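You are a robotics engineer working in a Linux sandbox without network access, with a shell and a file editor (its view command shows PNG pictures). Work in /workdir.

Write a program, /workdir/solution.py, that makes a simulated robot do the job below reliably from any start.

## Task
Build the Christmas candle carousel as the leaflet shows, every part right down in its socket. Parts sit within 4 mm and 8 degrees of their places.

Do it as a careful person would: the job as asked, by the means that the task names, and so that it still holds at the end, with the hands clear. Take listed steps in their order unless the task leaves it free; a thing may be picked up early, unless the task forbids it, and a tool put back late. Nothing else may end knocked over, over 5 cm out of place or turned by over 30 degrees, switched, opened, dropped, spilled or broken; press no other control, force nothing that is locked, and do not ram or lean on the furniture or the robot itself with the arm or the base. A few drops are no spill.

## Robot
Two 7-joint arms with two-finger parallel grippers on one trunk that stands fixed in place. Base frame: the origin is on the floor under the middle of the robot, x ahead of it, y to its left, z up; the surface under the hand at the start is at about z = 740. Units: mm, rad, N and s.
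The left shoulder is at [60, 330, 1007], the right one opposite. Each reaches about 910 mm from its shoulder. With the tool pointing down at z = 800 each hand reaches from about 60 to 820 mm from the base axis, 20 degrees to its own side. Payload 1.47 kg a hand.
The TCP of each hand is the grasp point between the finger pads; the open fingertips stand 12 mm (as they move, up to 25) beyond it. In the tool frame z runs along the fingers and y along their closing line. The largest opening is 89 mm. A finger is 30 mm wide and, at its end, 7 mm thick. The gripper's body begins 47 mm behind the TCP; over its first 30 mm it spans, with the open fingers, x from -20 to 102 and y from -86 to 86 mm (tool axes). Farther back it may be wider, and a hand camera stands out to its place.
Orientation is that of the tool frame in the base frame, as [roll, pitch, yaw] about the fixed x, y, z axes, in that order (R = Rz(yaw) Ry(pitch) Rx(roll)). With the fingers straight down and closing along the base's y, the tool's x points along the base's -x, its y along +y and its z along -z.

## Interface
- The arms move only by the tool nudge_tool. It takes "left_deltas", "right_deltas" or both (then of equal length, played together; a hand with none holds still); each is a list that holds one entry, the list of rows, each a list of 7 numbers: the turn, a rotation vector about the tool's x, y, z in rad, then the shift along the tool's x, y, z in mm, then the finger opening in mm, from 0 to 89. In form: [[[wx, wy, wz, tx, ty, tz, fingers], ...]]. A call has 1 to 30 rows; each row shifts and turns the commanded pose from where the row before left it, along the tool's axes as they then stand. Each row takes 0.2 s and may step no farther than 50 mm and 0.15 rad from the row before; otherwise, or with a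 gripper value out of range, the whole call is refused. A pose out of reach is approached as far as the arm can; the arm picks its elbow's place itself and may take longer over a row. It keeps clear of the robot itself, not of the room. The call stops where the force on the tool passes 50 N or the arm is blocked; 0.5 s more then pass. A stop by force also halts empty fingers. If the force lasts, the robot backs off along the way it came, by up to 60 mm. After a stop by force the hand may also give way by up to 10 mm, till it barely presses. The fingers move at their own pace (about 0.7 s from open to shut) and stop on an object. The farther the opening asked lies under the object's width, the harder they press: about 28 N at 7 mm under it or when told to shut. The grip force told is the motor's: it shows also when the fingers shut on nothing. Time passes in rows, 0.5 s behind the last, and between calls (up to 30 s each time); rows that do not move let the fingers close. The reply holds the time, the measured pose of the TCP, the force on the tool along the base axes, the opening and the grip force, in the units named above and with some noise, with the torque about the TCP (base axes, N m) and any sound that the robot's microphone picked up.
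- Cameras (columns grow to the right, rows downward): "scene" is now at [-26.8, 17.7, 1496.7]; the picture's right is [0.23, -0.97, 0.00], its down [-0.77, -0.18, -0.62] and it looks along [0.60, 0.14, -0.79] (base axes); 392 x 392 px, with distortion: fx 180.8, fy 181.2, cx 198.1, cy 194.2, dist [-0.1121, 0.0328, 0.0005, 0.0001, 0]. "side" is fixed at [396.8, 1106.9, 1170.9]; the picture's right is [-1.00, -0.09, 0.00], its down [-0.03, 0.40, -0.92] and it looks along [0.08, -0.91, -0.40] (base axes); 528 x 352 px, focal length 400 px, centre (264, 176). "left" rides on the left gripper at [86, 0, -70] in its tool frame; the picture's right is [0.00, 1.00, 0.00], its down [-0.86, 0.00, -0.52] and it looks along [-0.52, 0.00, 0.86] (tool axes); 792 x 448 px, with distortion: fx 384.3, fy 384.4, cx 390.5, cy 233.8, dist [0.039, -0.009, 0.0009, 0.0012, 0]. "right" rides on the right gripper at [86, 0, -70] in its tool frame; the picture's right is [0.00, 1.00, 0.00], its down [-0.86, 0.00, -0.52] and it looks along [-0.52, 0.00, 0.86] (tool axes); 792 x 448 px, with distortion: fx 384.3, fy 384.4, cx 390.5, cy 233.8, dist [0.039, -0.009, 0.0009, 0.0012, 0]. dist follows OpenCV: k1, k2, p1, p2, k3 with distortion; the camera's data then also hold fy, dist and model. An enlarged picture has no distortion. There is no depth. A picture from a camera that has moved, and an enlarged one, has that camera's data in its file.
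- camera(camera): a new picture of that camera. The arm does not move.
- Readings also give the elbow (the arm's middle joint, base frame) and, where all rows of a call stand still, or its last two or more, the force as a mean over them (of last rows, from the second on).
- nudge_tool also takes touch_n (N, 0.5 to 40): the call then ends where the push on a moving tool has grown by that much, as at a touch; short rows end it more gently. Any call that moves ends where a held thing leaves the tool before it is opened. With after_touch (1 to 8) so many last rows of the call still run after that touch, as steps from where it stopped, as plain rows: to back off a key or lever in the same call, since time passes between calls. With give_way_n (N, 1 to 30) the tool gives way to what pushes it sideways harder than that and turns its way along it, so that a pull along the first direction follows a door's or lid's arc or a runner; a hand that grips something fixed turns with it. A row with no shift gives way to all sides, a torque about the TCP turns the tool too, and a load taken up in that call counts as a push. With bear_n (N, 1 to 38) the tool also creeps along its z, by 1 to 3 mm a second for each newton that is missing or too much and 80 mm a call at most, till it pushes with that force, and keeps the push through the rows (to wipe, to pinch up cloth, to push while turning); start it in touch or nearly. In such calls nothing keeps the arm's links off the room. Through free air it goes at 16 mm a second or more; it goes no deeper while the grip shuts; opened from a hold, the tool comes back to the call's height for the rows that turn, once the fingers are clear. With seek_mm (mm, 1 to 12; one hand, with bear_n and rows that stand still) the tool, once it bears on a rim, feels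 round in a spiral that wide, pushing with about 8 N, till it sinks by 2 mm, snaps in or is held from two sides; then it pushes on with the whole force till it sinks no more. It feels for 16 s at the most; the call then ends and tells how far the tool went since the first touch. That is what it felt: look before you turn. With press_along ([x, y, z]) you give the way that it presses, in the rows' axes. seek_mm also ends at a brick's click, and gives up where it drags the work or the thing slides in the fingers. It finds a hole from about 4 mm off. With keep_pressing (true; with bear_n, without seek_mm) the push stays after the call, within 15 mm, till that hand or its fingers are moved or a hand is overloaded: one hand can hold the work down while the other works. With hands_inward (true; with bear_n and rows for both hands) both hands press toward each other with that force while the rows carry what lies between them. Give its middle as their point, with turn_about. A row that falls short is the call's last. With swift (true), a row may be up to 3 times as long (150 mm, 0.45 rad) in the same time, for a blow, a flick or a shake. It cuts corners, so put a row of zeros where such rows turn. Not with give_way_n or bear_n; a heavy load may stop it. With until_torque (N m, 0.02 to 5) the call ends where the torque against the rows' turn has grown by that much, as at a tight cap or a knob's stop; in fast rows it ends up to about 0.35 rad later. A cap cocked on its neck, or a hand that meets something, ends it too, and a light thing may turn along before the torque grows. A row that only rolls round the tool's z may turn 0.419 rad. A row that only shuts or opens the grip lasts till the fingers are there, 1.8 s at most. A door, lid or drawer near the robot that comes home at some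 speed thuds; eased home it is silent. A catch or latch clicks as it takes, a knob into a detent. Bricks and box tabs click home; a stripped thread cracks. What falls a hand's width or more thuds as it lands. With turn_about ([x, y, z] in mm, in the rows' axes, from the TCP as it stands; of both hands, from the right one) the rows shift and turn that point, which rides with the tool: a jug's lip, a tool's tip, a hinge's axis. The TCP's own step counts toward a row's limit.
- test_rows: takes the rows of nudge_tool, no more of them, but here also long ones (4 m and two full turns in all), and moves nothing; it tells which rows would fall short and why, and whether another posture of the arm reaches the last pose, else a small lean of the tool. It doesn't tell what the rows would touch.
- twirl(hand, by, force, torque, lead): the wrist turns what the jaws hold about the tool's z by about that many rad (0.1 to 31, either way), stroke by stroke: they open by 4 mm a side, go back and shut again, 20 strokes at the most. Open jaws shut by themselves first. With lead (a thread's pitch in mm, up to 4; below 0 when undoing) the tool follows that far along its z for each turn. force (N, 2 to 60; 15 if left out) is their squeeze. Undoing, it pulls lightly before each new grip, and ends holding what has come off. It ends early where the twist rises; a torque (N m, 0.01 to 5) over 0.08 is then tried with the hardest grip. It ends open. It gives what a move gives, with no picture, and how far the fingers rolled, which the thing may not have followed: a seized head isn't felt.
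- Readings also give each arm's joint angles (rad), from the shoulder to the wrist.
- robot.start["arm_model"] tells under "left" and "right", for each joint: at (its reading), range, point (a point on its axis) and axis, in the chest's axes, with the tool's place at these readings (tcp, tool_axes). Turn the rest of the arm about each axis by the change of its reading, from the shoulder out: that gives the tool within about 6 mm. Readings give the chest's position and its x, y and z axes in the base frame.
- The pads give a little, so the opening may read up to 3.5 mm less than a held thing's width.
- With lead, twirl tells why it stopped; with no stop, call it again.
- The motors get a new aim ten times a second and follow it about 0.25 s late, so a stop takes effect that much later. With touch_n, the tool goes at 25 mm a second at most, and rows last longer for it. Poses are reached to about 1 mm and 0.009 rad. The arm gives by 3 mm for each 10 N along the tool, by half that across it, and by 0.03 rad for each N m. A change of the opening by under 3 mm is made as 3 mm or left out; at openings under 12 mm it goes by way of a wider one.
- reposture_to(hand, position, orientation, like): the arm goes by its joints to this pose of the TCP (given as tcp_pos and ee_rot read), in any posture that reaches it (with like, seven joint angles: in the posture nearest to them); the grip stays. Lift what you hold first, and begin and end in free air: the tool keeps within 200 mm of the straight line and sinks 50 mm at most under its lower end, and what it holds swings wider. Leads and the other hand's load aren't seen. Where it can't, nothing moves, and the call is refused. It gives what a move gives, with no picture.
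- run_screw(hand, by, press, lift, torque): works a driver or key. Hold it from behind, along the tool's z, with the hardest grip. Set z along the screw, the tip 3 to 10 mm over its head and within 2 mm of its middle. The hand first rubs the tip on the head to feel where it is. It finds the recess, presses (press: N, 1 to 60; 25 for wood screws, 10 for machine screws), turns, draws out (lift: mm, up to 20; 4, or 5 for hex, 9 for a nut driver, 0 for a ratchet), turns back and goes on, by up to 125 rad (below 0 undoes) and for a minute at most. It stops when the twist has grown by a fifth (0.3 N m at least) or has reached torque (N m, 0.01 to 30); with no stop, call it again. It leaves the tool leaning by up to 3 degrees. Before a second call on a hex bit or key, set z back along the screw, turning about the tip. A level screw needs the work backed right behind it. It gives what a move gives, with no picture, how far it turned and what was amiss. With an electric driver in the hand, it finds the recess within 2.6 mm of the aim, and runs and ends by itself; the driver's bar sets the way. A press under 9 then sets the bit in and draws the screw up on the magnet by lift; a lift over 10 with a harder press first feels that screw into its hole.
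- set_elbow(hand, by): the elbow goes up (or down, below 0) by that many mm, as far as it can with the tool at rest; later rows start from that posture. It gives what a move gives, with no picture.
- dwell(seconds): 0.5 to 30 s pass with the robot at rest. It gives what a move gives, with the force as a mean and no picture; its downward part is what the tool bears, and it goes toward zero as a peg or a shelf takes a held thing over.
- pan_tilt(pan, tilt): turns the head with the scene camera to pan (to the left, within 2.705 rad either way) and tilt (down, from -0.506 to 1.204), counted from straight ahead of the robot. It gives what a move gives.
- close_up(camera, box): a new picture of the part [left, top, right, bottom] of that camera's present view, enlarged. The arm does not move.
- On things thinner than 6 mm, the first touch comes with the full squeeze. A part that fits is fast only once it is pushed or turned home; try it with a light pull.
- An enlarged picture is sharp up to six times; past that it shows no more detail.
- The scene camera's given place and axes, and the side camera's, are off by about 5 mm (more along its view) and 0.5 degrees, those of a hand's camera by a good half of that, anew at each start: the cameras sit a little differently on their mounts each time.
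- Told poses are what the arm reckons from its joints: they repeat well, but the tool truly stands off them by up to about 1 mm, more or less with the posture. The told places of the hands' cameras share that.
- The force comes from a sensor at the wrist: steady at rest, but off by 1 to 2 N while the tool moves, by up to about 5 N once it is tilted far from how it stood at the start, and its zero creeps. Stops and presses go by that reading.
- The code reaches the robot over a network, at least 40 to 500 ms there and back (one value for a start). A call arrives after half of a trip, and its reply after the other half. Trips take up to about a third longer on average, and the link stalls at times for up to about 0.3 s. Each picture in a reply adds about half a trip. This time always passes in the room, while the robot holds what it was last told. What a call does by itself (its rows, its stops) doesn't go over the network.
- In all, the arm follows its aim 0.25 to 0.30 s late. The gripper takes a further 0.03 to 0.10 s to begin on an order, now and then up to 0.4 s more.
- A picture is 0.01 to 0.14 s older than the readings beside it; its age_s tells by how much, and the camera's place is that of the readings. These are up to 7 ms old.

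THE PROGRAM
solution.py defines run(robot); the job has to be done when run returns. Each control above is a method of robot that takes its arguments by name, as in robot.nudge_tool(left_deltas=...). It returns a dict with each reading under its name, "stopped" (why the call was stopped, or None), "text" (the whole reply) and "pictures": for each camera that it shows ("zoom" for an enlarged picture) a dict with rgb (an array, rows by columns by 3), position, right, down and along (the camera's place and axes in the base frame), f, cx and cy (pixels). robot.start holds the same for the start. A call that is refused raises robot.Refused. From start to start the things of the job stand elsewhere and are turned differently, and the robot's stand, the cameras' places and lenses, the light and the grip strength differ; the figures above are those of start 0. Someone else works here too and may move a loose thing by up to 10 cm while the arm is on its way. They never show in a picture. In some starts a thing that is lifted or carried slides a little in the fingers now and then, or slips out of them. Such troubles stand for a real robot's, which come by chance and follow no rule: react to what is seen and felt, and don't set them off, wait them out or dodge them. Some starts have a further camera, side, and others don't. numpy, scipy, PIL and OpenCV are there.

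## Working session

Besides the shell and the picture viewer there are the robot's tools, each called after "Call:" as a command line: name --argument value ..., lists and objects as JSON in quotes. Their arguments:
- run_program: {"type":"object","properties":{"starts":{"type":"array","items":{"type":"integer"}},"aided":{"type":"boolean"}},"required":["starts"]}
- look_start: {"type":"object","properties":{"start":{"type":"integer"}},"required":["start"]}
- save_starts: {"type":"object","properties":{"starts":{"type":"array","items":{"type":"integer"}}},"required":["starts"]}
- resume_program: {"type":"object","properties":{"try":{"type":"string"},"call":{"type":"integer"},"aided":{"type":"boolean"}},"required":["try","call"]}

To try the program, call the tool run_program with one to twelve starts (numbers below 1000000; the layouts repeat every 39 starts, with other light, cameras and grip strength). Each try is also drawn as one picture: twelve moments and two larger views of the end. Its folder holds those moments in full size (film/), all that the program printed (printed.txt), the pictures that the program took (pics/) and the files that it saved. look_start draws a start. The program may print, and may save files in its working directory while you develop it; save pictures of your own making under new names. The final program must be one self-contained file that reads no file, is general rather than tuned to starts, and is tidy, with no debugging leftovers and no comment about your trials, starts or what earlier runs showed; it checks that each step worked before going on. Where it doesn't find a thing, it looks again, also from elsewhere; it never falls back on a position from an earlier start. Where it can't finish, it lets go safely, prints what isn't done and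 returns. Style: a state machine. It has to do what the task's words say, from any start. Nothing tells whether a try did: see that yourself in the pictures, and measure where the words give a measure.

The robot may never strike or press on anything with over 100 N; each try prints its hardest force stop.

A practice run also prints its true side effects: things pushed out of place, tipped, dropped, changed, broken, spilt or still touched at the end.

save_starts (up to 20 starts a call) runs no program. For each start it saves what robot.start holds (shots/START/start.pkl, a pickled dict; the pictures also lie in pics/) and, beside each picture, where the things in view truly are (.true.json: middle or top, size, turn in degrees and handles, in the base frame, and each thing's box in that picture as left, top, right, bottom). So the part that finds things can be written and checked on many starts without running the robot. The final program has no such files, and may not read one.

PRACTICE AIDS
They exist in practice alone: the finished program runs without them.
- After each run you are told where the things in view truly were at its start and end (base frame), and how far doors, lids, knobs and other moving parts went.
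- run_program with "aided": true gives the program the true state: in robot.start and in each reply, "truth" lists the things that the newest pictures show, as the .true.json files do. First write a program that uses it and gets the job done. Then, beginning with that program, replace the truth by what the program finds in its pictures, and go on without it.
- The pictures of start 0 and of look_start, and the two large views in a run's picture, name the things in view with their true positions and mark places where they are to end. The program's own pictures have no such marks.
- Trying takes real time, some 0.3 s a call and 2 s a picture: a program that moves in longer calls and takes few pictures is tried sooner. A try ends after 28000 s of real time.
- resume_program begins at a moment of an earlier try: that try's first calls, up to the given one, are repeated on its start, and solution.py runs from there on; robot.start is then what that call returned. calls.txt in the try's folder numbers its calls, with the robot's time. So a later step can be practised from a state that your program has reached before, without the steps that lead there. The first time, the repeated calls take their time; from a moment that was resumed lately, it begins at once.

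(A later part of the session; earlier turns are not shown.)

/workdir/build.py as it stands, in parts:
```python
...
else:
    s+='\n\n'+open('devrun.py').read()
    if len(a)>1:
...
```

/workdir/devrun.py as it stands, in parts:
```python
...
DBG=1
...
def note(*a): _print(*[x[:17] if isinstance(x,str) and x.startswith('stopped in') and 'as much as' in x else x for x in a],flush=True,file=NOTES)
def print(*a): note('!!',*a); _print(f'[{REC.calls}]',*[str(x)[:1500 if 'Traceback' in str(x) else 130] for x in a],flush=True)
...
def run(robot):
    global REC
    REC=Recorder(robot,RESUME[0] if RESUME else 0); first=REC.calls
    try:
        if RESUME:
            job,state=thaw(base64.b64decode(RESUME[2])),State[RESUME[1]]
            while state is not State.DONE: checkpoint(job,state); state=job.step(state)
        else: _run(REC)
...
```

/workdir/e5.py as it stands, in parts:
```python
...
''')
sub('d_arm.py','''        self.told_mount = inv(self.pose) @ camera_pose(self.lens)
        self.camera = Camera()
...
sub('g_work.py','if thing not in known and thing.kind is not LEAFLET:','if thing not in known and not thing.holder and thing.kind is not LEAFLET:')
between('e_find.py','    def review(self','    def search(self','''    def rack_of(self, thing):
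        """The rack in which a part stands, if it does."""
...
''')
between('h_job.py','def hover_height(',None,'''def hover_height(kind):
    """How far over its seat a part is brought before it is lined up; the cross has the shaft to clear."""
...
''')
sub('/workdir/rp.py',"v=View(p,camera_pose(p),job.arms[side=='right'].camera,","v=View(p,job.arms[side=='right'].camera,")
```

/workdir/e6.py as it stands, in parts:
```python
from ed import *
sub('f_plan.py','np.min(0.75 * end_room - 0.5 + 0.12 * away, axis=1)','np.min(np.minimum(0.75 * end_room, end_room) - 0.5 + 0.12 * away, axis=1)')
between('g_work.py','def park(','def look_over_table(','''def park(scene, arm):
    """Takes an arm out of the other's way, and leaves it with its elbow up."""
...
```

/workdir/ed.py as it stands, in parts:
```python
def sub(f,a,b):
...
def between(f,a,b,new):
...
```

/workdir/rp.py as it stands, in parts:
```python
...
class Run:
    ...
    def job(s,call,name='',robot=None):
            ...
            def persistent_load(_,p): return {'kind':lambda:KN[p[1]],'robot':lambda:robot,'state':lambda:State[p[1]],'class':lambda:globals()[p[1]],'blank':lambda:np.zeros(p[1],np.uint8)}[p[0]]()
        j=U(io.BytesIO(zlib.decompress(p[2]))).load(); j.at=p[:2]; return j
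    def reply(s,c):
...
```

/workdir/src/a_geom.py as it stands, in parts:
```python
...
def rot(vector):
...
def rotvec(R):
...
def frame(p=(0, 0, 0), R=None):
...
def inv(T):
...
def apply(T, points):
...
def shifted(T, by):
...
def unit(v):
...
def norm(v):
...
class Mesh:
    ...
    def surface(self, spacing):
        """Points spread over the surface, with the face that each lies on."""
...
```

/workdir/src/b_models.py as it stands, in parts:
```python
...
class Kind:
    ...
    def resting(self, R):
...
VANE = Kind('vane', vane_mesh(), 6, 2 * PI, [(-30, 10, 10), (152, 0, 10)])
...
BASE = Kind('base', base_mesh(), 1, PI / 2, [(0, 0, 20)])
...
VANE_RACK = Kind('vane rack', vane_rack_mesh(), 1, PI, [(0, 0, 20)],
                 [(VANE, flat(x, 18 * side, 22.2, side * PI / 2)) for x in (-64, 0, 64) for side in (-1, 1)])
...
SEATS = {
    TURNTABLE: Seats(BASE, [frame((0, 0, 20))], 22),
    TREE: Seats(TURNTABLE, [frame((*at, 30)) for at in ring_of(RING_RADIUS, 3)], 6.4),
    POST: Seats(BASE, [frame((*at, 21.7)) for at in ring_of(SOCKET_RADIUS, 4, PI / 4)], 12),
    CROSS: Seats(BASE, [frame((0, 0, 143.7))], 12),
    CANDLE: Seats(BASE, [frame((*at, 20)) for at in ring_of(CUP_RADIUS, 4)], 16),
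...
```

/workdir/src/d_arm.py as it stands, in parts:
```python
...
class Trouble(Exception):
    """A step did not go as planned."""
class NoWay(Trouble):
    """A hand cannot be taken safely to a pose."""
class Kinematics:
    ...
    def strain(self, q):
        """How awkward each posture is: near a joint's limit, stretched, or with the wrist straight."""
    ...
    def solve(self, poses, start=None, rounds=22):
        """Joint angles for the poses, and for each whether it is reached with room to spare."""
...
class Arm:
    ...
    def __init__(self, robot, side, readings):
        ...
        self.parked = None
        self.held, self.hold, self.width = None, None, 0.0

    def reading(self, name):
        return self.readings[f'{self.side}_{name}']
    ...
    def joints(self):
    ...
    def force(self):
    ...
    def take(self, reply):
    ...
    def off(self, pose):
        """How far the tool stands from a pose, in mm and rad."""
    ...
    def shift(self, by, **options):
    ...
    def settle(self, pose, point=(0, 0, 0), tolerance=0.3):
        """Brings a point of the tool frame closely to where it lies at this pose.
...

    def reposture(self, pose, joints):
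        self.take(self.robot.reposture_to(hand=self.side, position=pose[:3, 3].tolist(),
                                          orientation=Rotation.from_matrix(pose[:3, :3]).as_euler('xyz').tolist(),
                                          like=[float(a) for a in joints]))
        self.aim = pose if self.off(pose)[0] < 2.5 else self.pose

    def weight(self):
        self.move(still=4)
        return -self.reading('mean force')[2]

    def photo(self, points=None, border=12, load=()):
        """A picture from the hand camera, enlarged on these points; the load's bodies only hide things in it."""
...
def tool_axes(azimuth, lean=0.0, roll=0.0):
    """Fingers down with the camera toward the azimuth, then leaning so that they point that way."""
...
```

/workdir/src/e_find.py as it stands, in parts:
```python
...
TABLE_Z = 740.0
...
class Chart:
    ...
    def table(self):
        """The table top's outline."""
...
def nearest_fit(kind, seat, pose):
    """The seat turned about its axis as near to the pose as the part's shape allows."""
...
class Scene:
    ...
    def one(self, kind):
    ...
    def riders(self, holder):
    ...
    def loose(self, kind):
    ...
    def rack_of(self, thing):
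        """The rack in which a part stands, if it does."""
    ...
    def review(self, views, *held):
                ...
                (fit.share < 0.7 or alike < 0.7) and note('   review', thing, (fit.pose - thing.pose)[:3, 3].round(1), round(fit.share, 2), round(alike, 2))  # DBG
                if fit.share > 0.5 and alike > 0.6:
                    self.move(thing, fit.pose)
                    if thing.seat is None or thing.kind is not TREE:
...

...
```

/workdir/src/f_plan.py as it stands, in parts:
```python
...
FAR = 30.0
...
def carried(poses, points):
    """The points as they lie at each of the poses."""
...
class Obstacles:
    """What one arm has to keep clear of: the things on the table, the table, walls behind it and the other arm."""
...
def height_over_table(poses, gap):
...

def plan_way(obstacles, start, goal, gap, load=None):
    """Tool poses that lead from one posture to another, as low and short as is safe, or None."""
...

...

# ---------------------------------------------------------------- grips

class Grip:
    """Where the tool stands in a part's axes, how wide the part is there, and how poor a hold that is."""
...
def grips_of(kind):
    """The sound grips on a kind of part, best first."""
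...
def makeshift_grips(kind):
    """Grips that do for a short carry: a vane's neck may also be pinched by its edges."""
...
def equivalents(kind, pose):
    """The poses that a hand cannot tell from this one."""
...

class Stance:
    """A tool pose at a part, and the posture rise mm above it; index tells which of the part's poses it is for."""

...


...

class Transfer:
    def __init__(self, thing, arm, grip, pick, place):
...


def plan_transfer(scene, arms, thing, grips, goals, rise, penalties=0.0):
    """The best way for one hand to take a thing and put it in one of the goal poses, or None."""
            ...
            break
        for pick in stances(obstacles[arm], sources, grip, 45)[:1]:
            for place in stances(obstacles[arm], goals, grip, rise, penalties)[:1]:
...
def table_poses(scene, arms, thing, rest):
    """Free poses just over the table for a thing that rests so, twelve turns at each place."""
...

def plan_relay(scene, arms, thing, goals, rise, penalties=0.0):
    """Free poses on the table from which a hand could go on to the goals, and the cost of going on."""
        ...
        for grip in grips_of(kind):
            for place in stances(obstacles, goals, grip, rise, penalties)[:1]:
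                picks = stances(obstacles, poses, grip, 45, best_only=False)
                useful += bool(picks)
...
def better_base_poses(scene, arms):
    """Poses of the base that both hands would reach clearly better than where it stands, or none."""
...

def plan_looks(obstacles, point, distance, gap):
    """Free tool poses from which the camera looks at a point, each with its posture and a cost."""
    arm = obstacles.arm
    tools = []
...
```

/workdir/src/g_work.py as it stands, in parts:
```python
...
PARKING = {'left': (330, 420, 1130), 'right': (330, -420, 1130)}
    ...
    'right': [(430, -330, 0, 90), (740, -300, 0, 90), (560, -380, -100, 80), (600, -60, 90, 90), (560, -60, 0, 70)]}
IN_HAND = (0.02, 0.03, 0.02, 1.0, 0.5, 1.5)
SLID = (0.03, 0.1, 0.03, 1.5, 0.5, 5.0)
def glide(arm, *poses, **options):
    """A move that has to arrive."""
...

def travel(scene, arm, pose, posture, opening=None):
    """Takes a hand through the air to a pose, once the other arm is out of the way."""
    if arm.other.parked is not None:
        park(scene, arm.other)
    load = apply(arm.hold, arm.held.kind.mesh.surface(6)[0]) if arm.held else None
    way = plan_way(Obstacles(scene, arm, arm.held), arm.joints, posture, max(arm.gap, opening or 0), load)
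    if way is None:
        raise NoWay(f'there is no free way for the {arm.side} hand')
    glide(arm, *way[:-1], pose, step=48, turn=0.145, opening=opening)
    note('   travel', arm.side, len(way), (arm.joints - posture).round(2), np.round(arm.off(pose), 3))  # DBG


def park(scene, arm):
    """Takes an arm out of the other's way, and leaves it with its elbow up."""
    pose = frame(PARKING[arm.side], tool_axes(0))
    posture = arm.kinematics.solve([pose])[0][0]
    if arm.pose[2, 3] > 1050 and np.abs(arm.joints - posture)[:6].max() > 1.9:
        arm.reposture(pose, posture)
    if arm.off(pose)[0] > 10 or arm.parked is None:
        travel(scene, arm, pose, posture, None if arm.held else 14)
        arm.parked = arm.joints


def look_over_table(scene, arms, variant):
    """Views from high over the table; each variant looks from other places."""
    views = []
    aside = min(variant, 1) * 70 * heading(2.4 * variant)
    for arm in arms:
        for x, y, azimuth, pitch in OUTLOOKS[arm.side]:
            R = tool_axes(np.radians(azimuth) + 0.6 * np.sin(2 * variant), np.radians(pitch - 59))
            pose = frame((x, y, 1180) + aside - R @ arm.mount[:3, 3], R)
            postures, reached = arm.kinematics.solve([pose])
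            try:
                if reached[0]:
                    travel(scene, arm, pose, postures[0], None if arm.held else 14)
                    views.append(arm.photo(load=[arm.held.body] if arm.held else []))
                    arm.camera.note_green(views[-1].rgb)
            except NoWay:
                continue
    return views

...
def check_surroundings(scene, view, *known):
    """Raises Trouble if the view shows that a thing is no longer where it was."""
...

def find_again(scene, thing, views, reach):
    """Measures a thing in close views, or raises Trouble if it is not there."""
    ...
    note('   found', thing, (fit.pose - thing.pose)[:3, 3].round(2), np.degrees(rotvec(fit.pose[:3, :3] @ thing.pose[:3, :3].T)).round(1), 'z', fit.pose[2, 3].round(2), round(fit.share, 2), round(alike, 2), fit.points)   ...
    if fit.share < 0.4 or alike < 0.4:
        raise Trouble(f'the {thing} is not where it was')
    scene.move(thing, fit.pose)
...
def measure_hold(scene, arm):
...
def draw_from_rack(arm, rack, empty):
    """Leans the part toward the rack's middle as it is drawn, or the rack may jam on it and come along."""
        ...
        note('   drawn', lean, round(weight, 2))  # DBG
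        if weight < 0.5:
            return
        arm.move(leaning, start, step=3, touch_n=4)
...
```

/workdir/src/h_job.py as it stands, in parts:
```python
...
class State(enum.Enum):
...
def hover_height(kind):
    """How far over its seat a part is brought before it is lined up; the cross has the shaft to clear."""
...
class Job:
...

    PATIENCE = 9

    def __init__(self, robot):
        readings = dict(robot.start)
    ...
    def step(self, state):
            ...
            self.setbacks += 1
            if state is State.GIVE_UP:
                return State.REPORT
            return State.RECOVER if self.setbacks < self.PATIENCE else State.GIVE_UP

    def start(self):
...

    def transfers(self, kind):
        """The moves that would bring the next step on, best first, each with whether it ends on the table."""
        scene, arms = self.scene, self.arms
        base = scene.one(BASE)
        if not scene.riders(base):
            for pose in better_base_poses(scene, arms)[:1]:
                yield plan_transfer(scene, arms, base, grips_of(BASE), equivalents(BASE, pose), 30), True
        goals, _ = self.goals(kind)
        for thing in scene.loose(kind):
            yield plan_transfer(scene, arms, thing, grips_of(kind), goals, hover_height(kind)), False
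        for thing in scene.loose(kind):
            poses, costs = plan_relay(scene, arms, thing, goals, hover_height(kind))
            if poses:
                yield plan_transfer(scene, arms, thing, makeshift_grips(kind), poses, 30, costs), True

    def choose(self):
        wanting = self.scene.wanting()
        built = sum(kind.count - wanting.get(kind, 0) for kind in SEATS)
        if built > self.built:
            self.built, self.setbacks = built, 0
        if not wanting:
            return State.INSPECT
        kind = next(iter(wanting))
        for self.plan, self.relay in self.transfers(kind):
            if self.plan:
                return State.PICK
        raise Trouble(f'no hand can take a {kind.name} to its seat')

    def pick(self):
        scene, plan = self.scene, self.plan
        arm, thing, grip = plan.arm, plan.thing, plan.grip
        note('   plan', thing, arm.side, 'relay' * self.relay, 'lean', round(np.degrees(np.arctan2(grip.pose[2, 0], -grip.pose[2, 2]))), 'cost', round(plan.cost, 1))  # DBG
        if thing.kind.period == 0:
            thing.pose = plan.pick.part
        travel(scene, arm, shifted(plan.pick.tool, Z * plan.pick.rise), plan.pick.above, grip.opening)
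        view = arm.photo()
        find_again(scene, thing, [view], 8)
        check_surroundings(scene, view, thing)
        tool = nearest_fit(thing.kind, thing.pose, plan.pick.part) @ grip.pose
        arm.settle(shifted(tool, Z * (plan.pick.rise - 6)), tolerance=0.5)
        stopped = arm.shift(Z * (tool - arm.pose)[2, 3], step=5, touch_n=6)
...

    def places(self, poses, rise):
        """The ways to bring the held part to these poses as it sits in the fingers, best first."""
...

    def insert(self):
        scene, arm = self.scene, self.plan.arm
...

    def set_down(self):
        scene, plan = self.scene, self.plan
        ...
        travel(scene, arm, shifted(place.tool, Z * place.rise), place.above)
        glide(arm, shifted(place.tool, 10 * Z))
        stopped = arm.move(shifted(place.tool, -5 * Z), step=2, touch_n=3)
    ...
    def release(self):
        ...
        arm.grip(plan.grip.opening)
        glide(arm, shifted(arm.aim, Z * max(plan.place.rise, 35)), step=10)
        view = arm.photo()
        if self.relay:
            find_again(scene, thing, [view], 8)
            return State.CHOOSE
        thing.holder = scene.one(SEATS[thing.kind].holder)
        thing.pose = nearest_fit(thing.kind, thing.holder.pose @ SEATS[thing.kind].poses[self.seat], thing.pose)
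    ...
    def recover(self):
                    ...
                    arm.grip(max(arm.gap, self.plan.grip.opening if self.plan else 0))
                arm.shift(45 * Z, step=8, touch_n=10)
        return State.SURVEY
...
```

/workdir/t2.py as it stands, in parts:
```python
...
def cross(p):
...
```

View /workdir/runs/023_start9/film.png

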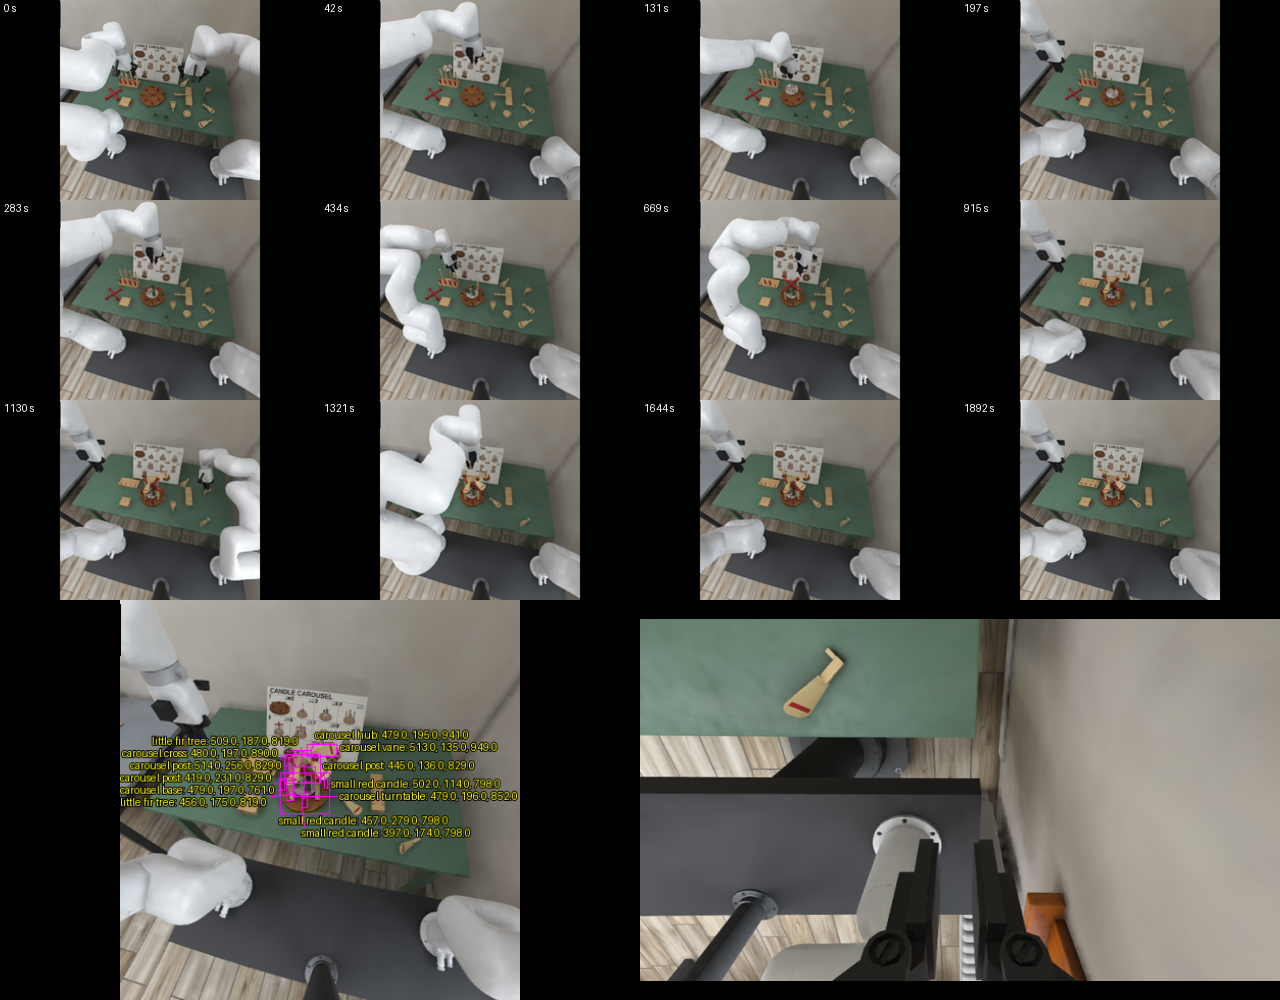

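```bash
cd /workdir && cat > e7.py <<'E'
from ed import *
# ---- arm
sub('d_arm.py',"""        self.held, self.hold, self.width = None, None, 0.0
""","""        self.held, self.hold, self.width = None, None, 0.0
        self.mishaps = []
""")
between('d_arm.py',"    def reposture(self, pose, joints):","    def weight(self):",'''    def reposture(self, pose, joints):
        """Goes to a pose by the joints, so that the elbow ends where it is meant to."""
        stopped = self.take(self.robot.reposture_to(
            hand=self.side, position=pose[:3, 3].tolist(), like=[float(a) for a in joints],
            orientation=Rotation.from_matrix(pose[:3, :3]).as_euler('xyz').tolist()))
        self.aim = pose if self.off(pose)[0] < 2.5 else self.pose
        return stopped

''')
# ---- plan
between('f_plan.py',"def plan_way(","# ---------------------------------------------------------------- grips",'''class Way:
    """Plans a way from one posture to another, as low and short as is safe, on straight lines of the joints."""

    def __init__(self, obstacles, start, goal, gap, load=None):
        self.obstacles, self.kinematics, self.gap, self.load = obstacles, obstacles.arm.kinematics, gap, load
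        self.ends = np.array([start, goal])
        self.probes = np.array([(0, 0, 25), (110, 0, -70)] + ([] if load is None else [load[load[:, 2].argmax()]]))
        self.end_room, self.end_trace = self.room(self.ends), self.trace(self.ends)
        self.margin = 22

    def trace(self, q):
        return carried(self.kinematics.poses(q), self.probes)

    def room(self, q):
        obstacles, poses = self.obstacles, self.kinematics.poses(q)
        amounts = [obstacles.room(q), obstacles.hand(poses, self.gap),
                   height_over_table(poses, self.gap) + TABLE_Z - obstacles.level]
        if self.load is not None:
            amounts.append(obstacles.load(poses, self.load))
        return np.minimum.reduce(amounts)

    def is_free(self, a, b):
        """Whether the way keeps its margin; near the ends it may be as tight as they are."""
        length = np.linalg.norm(np.diff(self.trace(np.linspace(a, b, 9)), axis=0), axis=2).sum(0).max()
        q = np.linspace(a, b, int(length / 12) + 3)
        for part in (q[2::5], q):
            away = np.linalg.norm(self.trace(part)[:, None] - self.end_trace, axis=3).max(2)
            needed = np.min(np.minimum(0.75 * self.end_room, self.end_room) - 0.5 + away * self.margin / 180, axis=1)
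            if np.any(self.room(part) < np.minimum(needed, self.margin)):
                return False
        return True

    def moved(self, q, shifts):
        """The postures that the arm freely gets to from this one by shifting the tool, each with its shift."""
        pose = self.kinematics.poses(q[None])[0]
        found, reached = self.kinematics.solve([shifted(pose, by) for by in shifts], np.tile(q, (len(shifts), 1)))
        return [(found[k], shifts[k]) for k in np.nonzero(reached)[0] if self.is_free(q, found[k])]

    def exits(self, q):
        pose = self.kinematics.poses(q[None])[0]
        inward = unit((self.kinematics.shoulder - pose[:3, 3]) * [1, 1, 0])
        shifts = [up * Z + side for up in (0, 45, 90, 140, 200, 270, 340) if pose[2, 3] + up < 1200 or up == 0
                  for side in (0 * Z, -70 * pose[:3, 2], 60 * inward, 150 * inward)]
        return [(q, 0 * Z)] + self.moved(q, shifts[1:])

    def over(self):
        """A way up from the start, across, and down to the goal."""
        start, goal = self.ends
        if self.is_free(start, goal):
            return [goal]
        pairs = sorted(itertools.product(self.exits(start), self.exits(goal)),
                       key=lambda pair: np.hypot(norm(pair[0][1]), norm(pair[1][1])))
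        return next(([a, b, goal] for (a, _), (b, _) in pairs[:200] if self.is_free(a, b)), None)

    def around(self):
        """A way that is felt out from both ends in random steps, for a hand that is hemmed in."""
        random = np.random.default_rng(0)
        trees = [[[q]] for q in self.ends]
        for k in range(160):
            tree = trees[k % 2]
            path = tree[random.integers(len(tree))]
            tree += [path + [q] for q, _ in self.moved(path[-1], random.normal((0, 0, 40), 55, (2, 3)))]
            out, back = (max(paths[-4:], key=lambda path: self.trace(path[-1][None])[0, 0, 2]) for paths in trees)
            if self.is_free(out[-1], back[-1]):
                return out[1:] + back[::-1]
        return None

    def plan(self):
        """The postures to go through, or None."""
        if self.end_room[1] < 0:
            return None
        way = self.over()
        self.margin = 10
        return way or self.over() or self.around()


''')
between('f_plan.py',"class Stance:","class Transfer:",'''def upward(tool):
    """The direction in the plane between the fingers that is nearest to straight up."""
    across = tool[..., :3, 1]
    return unit(Z - across * across[..., 2:])


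class Stance:
    """A tool pose at a part, and the pose and posture from which the hand comes down to it.

    index tells which of the part's poses it is for.
    """

    def __init__(self, index, part, tool, hover, posture, cost):
        self.index, self.part, self.tool, self.hover, self.posture, self.cost = index, part, tool, hover, posture, cost


def stances(obstacles, parts, grip, rise, penalties=0.0, margin=2.5, best_only=True):
    """The ways to have this grip on a part in these poses, coming from rise mm above, best first."""
    arm = obstacles.arm
    kinematics = arm.kinematics
    tools = np.array(parts) @ grip.pose
    low = np.minimum(height_over_table(tools, grip.width), height_over_table(tools, grip.opening))
    wrist = np.linalg.norm(tools[:, :3, 3] - 247 * tools[:, :3, 2] - kinematics.shoulder, axis=1)
    k = np.nonzero((low > margin / 2) & (wrist < 740 - 2 * margin) & (tools[:, 2, 2] < -0.15))[0]
    if len(k):
        k = k[obstacles.hand(tools[k], grip.opening) > margin]
    if len(k) == 0:
        return []
    hovers = tools[k].copy()
    hovers[:, :3, 3] += rise * upward(hovers)
    q, reached = kinematics.solve(tools[k])
    above, reached_above = kinematics.solve(hovers, q, rounds=10)
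    mishaps = sum(np.abs((tools - pose) * [60, 60, 60, 1]).max((1, 2)) < 20 for pose in arm.mishaps)
    cost = np.maximum(kinematics.strain(q), kinematics.strain(above))
    cost += (1.5 / np.maximum(low, 1) + 3 * mishaps + penalties)[k]
    found = []
    for j in sorted(np.nonzero(reached & reached_above)[0], key=lambda j: cost[j]):
        if best_only and found and cost[j] + 0.2 > found[0].cost:
            break
        line = np.linspace(tools[k[j]], hovers[j], int(rise / 12) + 2)
        room = min(obstacles.hand(line, grip.opening).min(), obstacles.room(np.array([q[j], above[j]])).min())
        if room > margin:
            found.append(Stance(k[j], parts[k[j]], tools[k[j]], hovers[j], above[j], cost[j] + 8 / room - 8 / FAR))
            found.sort(key=lambda stance: stance.cost)
    return found


''')
sub('f_plan.py',"def plan_relay(scene, arms, thing, goals, rise, penalties=0.0):","def plan_relay(scene, arms, thing, goals, rise):")
sub('f_plan.py',"for place in stances(obstacles, goals, grip, rise, penalties)[:1]:\n                picks","for place in stances(obstacles, goals, grip, rise)[:1]:\n                picks")
between('f_plan.py',"\n\ndef plan_looks(",None,"")
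# ---- work
between('g_work.py',"def travel(","def look_over_table(",'''def travel(scene, arm, pose, posture, opening=None):
    """Takes a hand through the air to a pose, once the other arm is out of the way."""
    if arm.other.parked is not None:
        park(scene, arm.other)
    load = apply(arm.hold, arm.held.kind.mesh.surface(6)[0]) if arm.held else None
    way = Way(Obstacles(scene, arm, arm.held), arm.joints, posture, max(arm.gap, opening or 0), load).plan()
    if way is None:
        raise NoWay(f'there is no free way for the {arm.side} hand')
    if opening and abs(opening - arm.opening) > 1:
        arm.grip(opening, still=1)
    for a, b in zip([arm.joints] + way, way):
        count = int(np.ceil(np.max(np.abs(b - a) / JOINT_STRIDE) - 0.001))
        for q in np.linspace(a, b, count + 1)[1:]:
            stride(arm, pose if np.allclose(q, posture) else arm.kinematics.poses(q[None])[0], q)
    if arm.off(pose)[0] > 2.5:
        glide(arm, pose)
    note('   travel', arm.side, len(way), np.abs(arm.joints - posture).max().round(2), np.round(arm.off(pose), 3))  # DBG


def stride(arm, pose, posture):
    """One stretch of a way: by the joints, or else by the tool along the same track."""
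    try:
        stopped = arm.reposture(pose, posture)
    except arm.robot.Refused as e:  # DBG
        note('   refused', str(e)[:200])  # DBG
        glide(arm, *arm.kinematics.poses(np.linspace(arm.joints, posture, 12))[1:-1], pose)  # DBG
    except arm.robot.Refused:
        glide(arm, *arm.kinematics.poses(np.linspace(arm.joints, posture, 12))[1:-1], pose)
    else:
        np.abs(arm.joints - posture).max() > 0.15 and note('   posture', (arm.joints - posture).round(2))  # DBG
        if stopped:
            raise Trouble(f'the {arm.side} hand was stopped: {stopped}')


def park(scene, arm):
    """Takes an arm out of the other's way, and leaves it with its elbow up."""
    pose = frame(PARKING[arm.side], tool_axes(0))
    if arm.off(pose)[0] > 10 or arm.parked is None:
        travel(scene, arm, pose, arm.kinematics.solve([pose])[0][0], None if arm.held else 14)
        arm.parked = arm.joints


''')
sub('g_work.py',"IN_HAND =","JOINT_STRIDE = (0.8, 0.8, 0.8, 0.8, 1.0, 1.0, 2.2)\nIN_HAND =")
sub('g_work.py',"def find_again(scene, thing, views, reach):",'''def look_closely(scene, arm, thing):
    """A view of a thing under the hand, and a second from a step back if the fingers may hide some of it."""
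    views = [arm.photo()]
    if thing.kind is VANE or thing.pose[2, 2] < 0.95:
        back = shifted(arm.aim, 50 * unit(np.cross(arm.aim[:3, 1], Z)))
        (posture,), (reached,) = arm.kinematics.solve([back], [arm.joints])
        way = Way(Obstacles(scene, arm), arm.joints, posture, arm.gap)
        if reached and way.end_room[1] > 12 and way.is_free(*way.ends):
            glide(arm, back)
            views.append(arm.photo())
    return views


def find_again(scene, thing, views, reach):''')
sub('g_work.py',"    if fit.share < 0.4 or alike < 0.4:\n","    if min(fit.share, alike) < (0.4 if thing.holder or thing.kind is BASE else 0.6):\n")
sub('g_work.py',"        if weight < 0.5:\n","        if weight < (0.55 if rack.kind is VANE_RACK else 0.8):\n")
# ---- find
sub('e_find.py',"                if fit.share > 0.5 and alike > 0.6:\n","                if min(fit.share, alike) > (0.7 if thing.kind in SEATS and thing.seat is None else 0.55):\n")
# ---- job
sub('h_job.py',"""            if state is State.GIVE_UP:
                return State.REPORT
            return State.RECOVER if self.setbacks < self.PATIENCE else State.GIVE_UP
""","""            if state in (State.PICK, State.CARRY, State.INSERT, State.SET_DOWN):
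                self.plan.arm.mishaps.append((self.plan.pick if state is State.PICK else self.plan.place).tool)
            if state is State.GIVE_UP:
                return State.REPORT
            if self.setbacks >= self.PATIENCE:
                return State.GIVE_UP
            if isinstance(trouble, NoWay) and state in (State.PICK, State.CARRY, State.SET_DOWN):
                return State.CHOOSE if state is State.PICK else state
            return State.RECOVER
""")
between('h_job.py',"    def transfers(self, kind):","    def places(self",'''    def transfers(self, kind):
        """The moves that would bring the next step on, each with whether it ends on the table."""
        scene, arms = self.scene, self.arms
        base = scene.one(BASE)
        if not scene.riders(base):
            for pose in better_base_poses(scene, arms)[:1]:
                yield plan_transfer(scene, arms, base, grips_of(BASE), equivalents(BASE, pose), 30), True
        goals, _ = self.goals(kind)
        for thing in scene.loose(kind):
            yield plan_transfer(scene, arms, thing, grips_of(kind), goals, hover_height(kind)), False
        for thing in scene.loose(kind):
            poses, costs = plan_relay(scene, arms, thing, goals, hover_height(kind))
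            if poses:
                yield plan_transfer(scene, arms, thing, makeshift_grips(kind), poses, 30, costs), True

    def choose(self):
        wanting = self.scene.wanting()
        built = sum(kind.count - wanting.get(kind, 0) for kind in SEATS)
        if built > self.built:
            self.built, self.setbacks = built, 0
            for arm in self.arms:
                arm.mishaps = []
        if not wanting:
            return State.INSPECT
        kind, options = next(iter(wanting)), []
        for plan, relay in self.transfers(kind):
            if plan:
                options.append((plan, relay))
                if plan.cost < self.GOOD_ENOUGH:
                    break
        if not options:
            raise Trouble(f'no hand can take a {kind.name} to its seat')
        self.plan, self.relay = min(options, key=lambda option: option[0].cost)
        return State.PICK

    def pick(self):
        scene, plan = self.scene, self.plan
        arm, thing, grip = plan.arm, plan.thing, plan.grip
        note('   plan', thing, arm.side, 'relay' * self.relay, 'lean', round(np.degrees(np.arctan2(grip.pose[2, 0], -grip.pose[2, 2]))), 'cost', round(plan.cost, 1))  # DBG
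        if thing.kind.period == 0:
            thing.pose = plan.pick.part
        travel(scene, arm, plan.pick.hover, plan.pick.posture, grip.opening)
        views = look_closely(scene, arm, thing)
        find_again(scene, thing, views, 8)
        check_surroundings(scene, views[0], thing)
        tool = nearest_fit(thing.kind, thing.pose, plan.pick.part) @ grip.pose
        up = upward(tool)
        arm.settle(shifted(tool, up * (LIFT - 6)), tolerance=0.5)
        stopped = arm.shift(up * (up @ (tool - arm.pose)[:3, 3]), step=5, touch_n=6)
        note('   down', (arm.pose - tool)[:3, 3].round(2), arm.force, stopped)  # DBG
        if stopped and arm.off(tool)[0] > 2.5:
            raise Trouble(f'the fingers met something over the {thing}')
        rack, empty = scene.rack_of(thing), arm.weight()
        arm.grip(max(0.0, grip.width - 8), still=3)
        note('   grip', arm.gap, round(grip.width, 1), arm.reading('grasp_force'), arm.force)  # DBG
        if not -4 < arm.gap - grip.width < 2.5:
            raise Trouble(f'the fingers did not shut on the {thing}')
        error = inv(arm.pose) @ tool
        centred = frame(error[:3, 3] * [1, 0, 1], rot(Y * rotvec(error[:3, :3])))
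        arm.held, arm.hold, arm.width = thing, centred @ inv(tool) @ thing.pose, arm.gap
        lifted = shifted(arm.aim, up * LIFT)
        if rack:
            draw_from_rack(arm, rack, empty)
        glide(arm, lifted, step=8)
        note('   lifted', arm.gap, arm.force, round(-empty - arm.force[2], 1))  # DBG
        measure_hold(scene, arm)
        self.carries = 0
        return State.SET_DOWN if self.relay else State.CARRY

''')
sub('h_job.py',"    PATIENCE = 9\n","    PATIENCE = 9\n    GOOD_ENOUGH = 7.0\n")
between('h_job.py',"    def places(self","    def insert(self):",'''    def place_for(self, poses, rise):
        """The best way to bring the held part to one of these poses as it sits in the fingers, or None."""
        arm, planned = self.plan.arm, self.plan.grip
        grip = Grip(inv(arm.hold), planned.width, planned.opening, 0)
        found = stances(Obstacles(self.scene, arm, arm.held), poses, grip, rise, margin=0.6) if poses else []
        return next(iter(found), None)

    def carry(self):
        arm = self.plan.arm
        self.carries += 1
        goals, numbers = self.goals(arm.held.kind)
        place = self.place_for(goals, hover_height(arm.held.kind))
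        if place is None:
            self.setbacks += 1
            return State.SET_DOWN
        self.plan.place, self.seat = place, numbers[place.index]
        travel(self.scene, arm, place.hover, place.posture)
        return State.INSERT

''')
between('h_job.py',"    def set_down(self):","        glide(arm, shifted(place.tool, 10 * Z))",'''    def resting_poses(self):
        """Lists of poses in which the held part may be left on the table, the most useful first."""
        plan, kind = self.plan, self.plan.thing.kind
        if self.relay:
            yield [nearest_fit(kind, plan.place.part, plan.place.tool @ plan.arm.hold)]
        for rest in [rest for rest, _ in kind.rests] + [kind.resting(plan.thing.pose[:3, :3])]:
            spins = [nearest_fit(kind, rest, plan.thing.pose)] if kind.period == 0 and rest[2, 2] > 0.99 else [rest]
            if kind.period == 0 and rest[2, 2] < 0.99:
                spins = equivalents(kind, rest)
            for spin in spins:
                yield table_poses(self.scene, self.arms, plan.thing, spin)

    def set_down(self):
        scene, plan = self.scene, self.plan
        arm, thing = plan.arm, plan.thing
        place = next(filter(None, (self.place_for(poses, 30) for poses in self.resting_poses())), None)
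        if place is None:
            raise Trouble(f'there is no place to set the {thing.kind.name} down')
        self.relay, plan.place = True, place
        travel(scene, arm, place.hover, place.posture)
''')
sub('h_job.py',"""        glide(arm, shifted(arm.aim, Z * max(plan.place.rise, 35)), step=10)
        view = arm.photo()
        if self.relay:
            find_again(scene, thing, [view], 8)
            return State.CHOOSE
""","""        rise = LIFT if self.relay else max(hover_height(thing.kind), 35)
        glide(arm, shifted(arm.aim, rise * upward(arm.aim)), step=10)
        if self.relay:
            find_again(scene, thing, look_closely(scene, arm, thing), 8)
            return State.CHOOSE
        view = arm.photo()
""")
sub('h_job.py',"arm.shift(45 * Z, step=8, touch_n=10)","arm.shift(LIFT * upward(arm.aim), step=8, touch_n=10)")
sub('f_plan.py',"sources, grip, 45)","sources, grip, LIFT)")
sub('f_plan.py',"poses, grip, 45, best_only","poses, grip, LIFT, best_only")
sub('f_plan.py',"LEANS =","LIFT = 45.0\nLEANS =")
sub('h_job.py',"poses, 30, costs), True","poses, LIFT, costs), True")
sub('h_job.py',"equivalents(BASE, pose), 30), True","equivalents(BASE, pose), LIFT), True")
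sub('h_job.py',"self.place_for(poses, 30)","self.place_for(poses, LIFT)")
# simpler resting poses
between('h_job.py',"        for rest in [rest for rest, _ in kind.rests] +","    def set_down(self):",'''        for rest in [rest for rest, _ in kind.rests] + [kind.resting(plan.thing.pose[:3, :3])]:
            for spin in equivalents(kind, rest) if kind.period == 0 and rest[2, 2] < 0.9 else [rest]:
                yield table_poses(self.scene, self.arms, plan.thing, spin)

''')
sub('devrun.py',"            while state is not State.DONE: checkpoint","            for a in job.arms: a.__dict__.setdefault('mishaps',[])\n            while state is not State.DONE: checkpoint")
sub('/workdir/rp.py',"j.at=p[:2]; return j","j.at=p[:2]; [a.__dict__.setdefault('mishaps',[]) for a in j.arms]; return j")
E
python e7.py && python build.py dev && cat t17.py && cat > t28.py <<'E'
from rp import *
import time
for name,c in (('023_start31',128),('023_start9',595)):
    j=Run(name).job(c,'PICK'); p=j.plan; arm=p.arm; ob=Obstacles(j.scene,arm,arm.held); t=time.time()
    w=Way(ob,arm.joints,p.pick.above,max(arm.gap,p.grip.opening)); way=w.plan()
    print(c,round(time.time()-t,1),arm.kinematics.poses(np.array(way))[:,:3,3].round())
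    t=time.time(); way=w.around(); print('around',round(time.time()-t,1),way and arm.kinematics.poses(np.array(way))[:,:3,3].round())
    j=Run(name).job(c,'CHOOSE'); t=time.time(); j.choose(); p=j.plan; print(p.thing,p.arm.side,j.relay,p.cost,time.time()-t)
E
python t28.py
```

```text
2139 lines
from dev import *
for s in range(39):
    st=pickle.load(open(f'shots/{s}/start.pkl','rb'))
    class Rb: start=st; Refused=KeyError
    j=Job(Rb); out=[]
    def put(arm,q):
        T=arm.kinematics.poses(q[None])[0]; r=arm.readings
        r[arm.side+'_joint angles']=q; r[arm.side+'_tcp_pos']=T[:3,3]; r[arm.side+'_ee_rot']=Rotation.from_matrix(T[:3,:3]).as_euler('xyz')
    for arm in j.arms:
        q,ok=arm.kinematics.solve([shifted(arm.pose,Z*max(0,1080-arm.pose[2,3]))],[arm.joints]); put(arm,q[0])
    for arm in j.arms:
        q=arm.kinematics.solve([frame(PARKING[arm.side],tool_axes(0))])[0][0]
        ob=Obstacles(j.scene,arm,None); w=plan_way(ob,arm.joints,q,89)
        if w is None: print(s,arm.side,arm.joints,q,arm.pose[:3,3],arm.other.pose[:3,3],ob.room(np.linspace(arm.joints,q,9)))
        put(arm,q); arm.parked=q
128 0.6 [[420. -82. 981.]
 [550. 147. 988.]
 [547. 159. 920.]]
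around 0.0 [[443. -74. 944.]
 [547. 159. 920.]]
post at [547, 162, 813] left False 0.9374666625300312 1.1302490234375
595 0.3 [[ 274.  401. 1130.]
 [ 509.    6.  924.]
 [ 481.   30.  819.]]
around 0.2 [[ 413.  350. 1253.]
 [ 484.   74. 1000.]
 [ 501.   -6.  852.]
 [ 481.   30.  819.]]
vane at [453, 6, 747] left False 3.7363322859907084 1.7715234756469727
```

```bash
cd /workdir && python build.py dev -s 'job.built>=2'
```

```text
2141 lines
```

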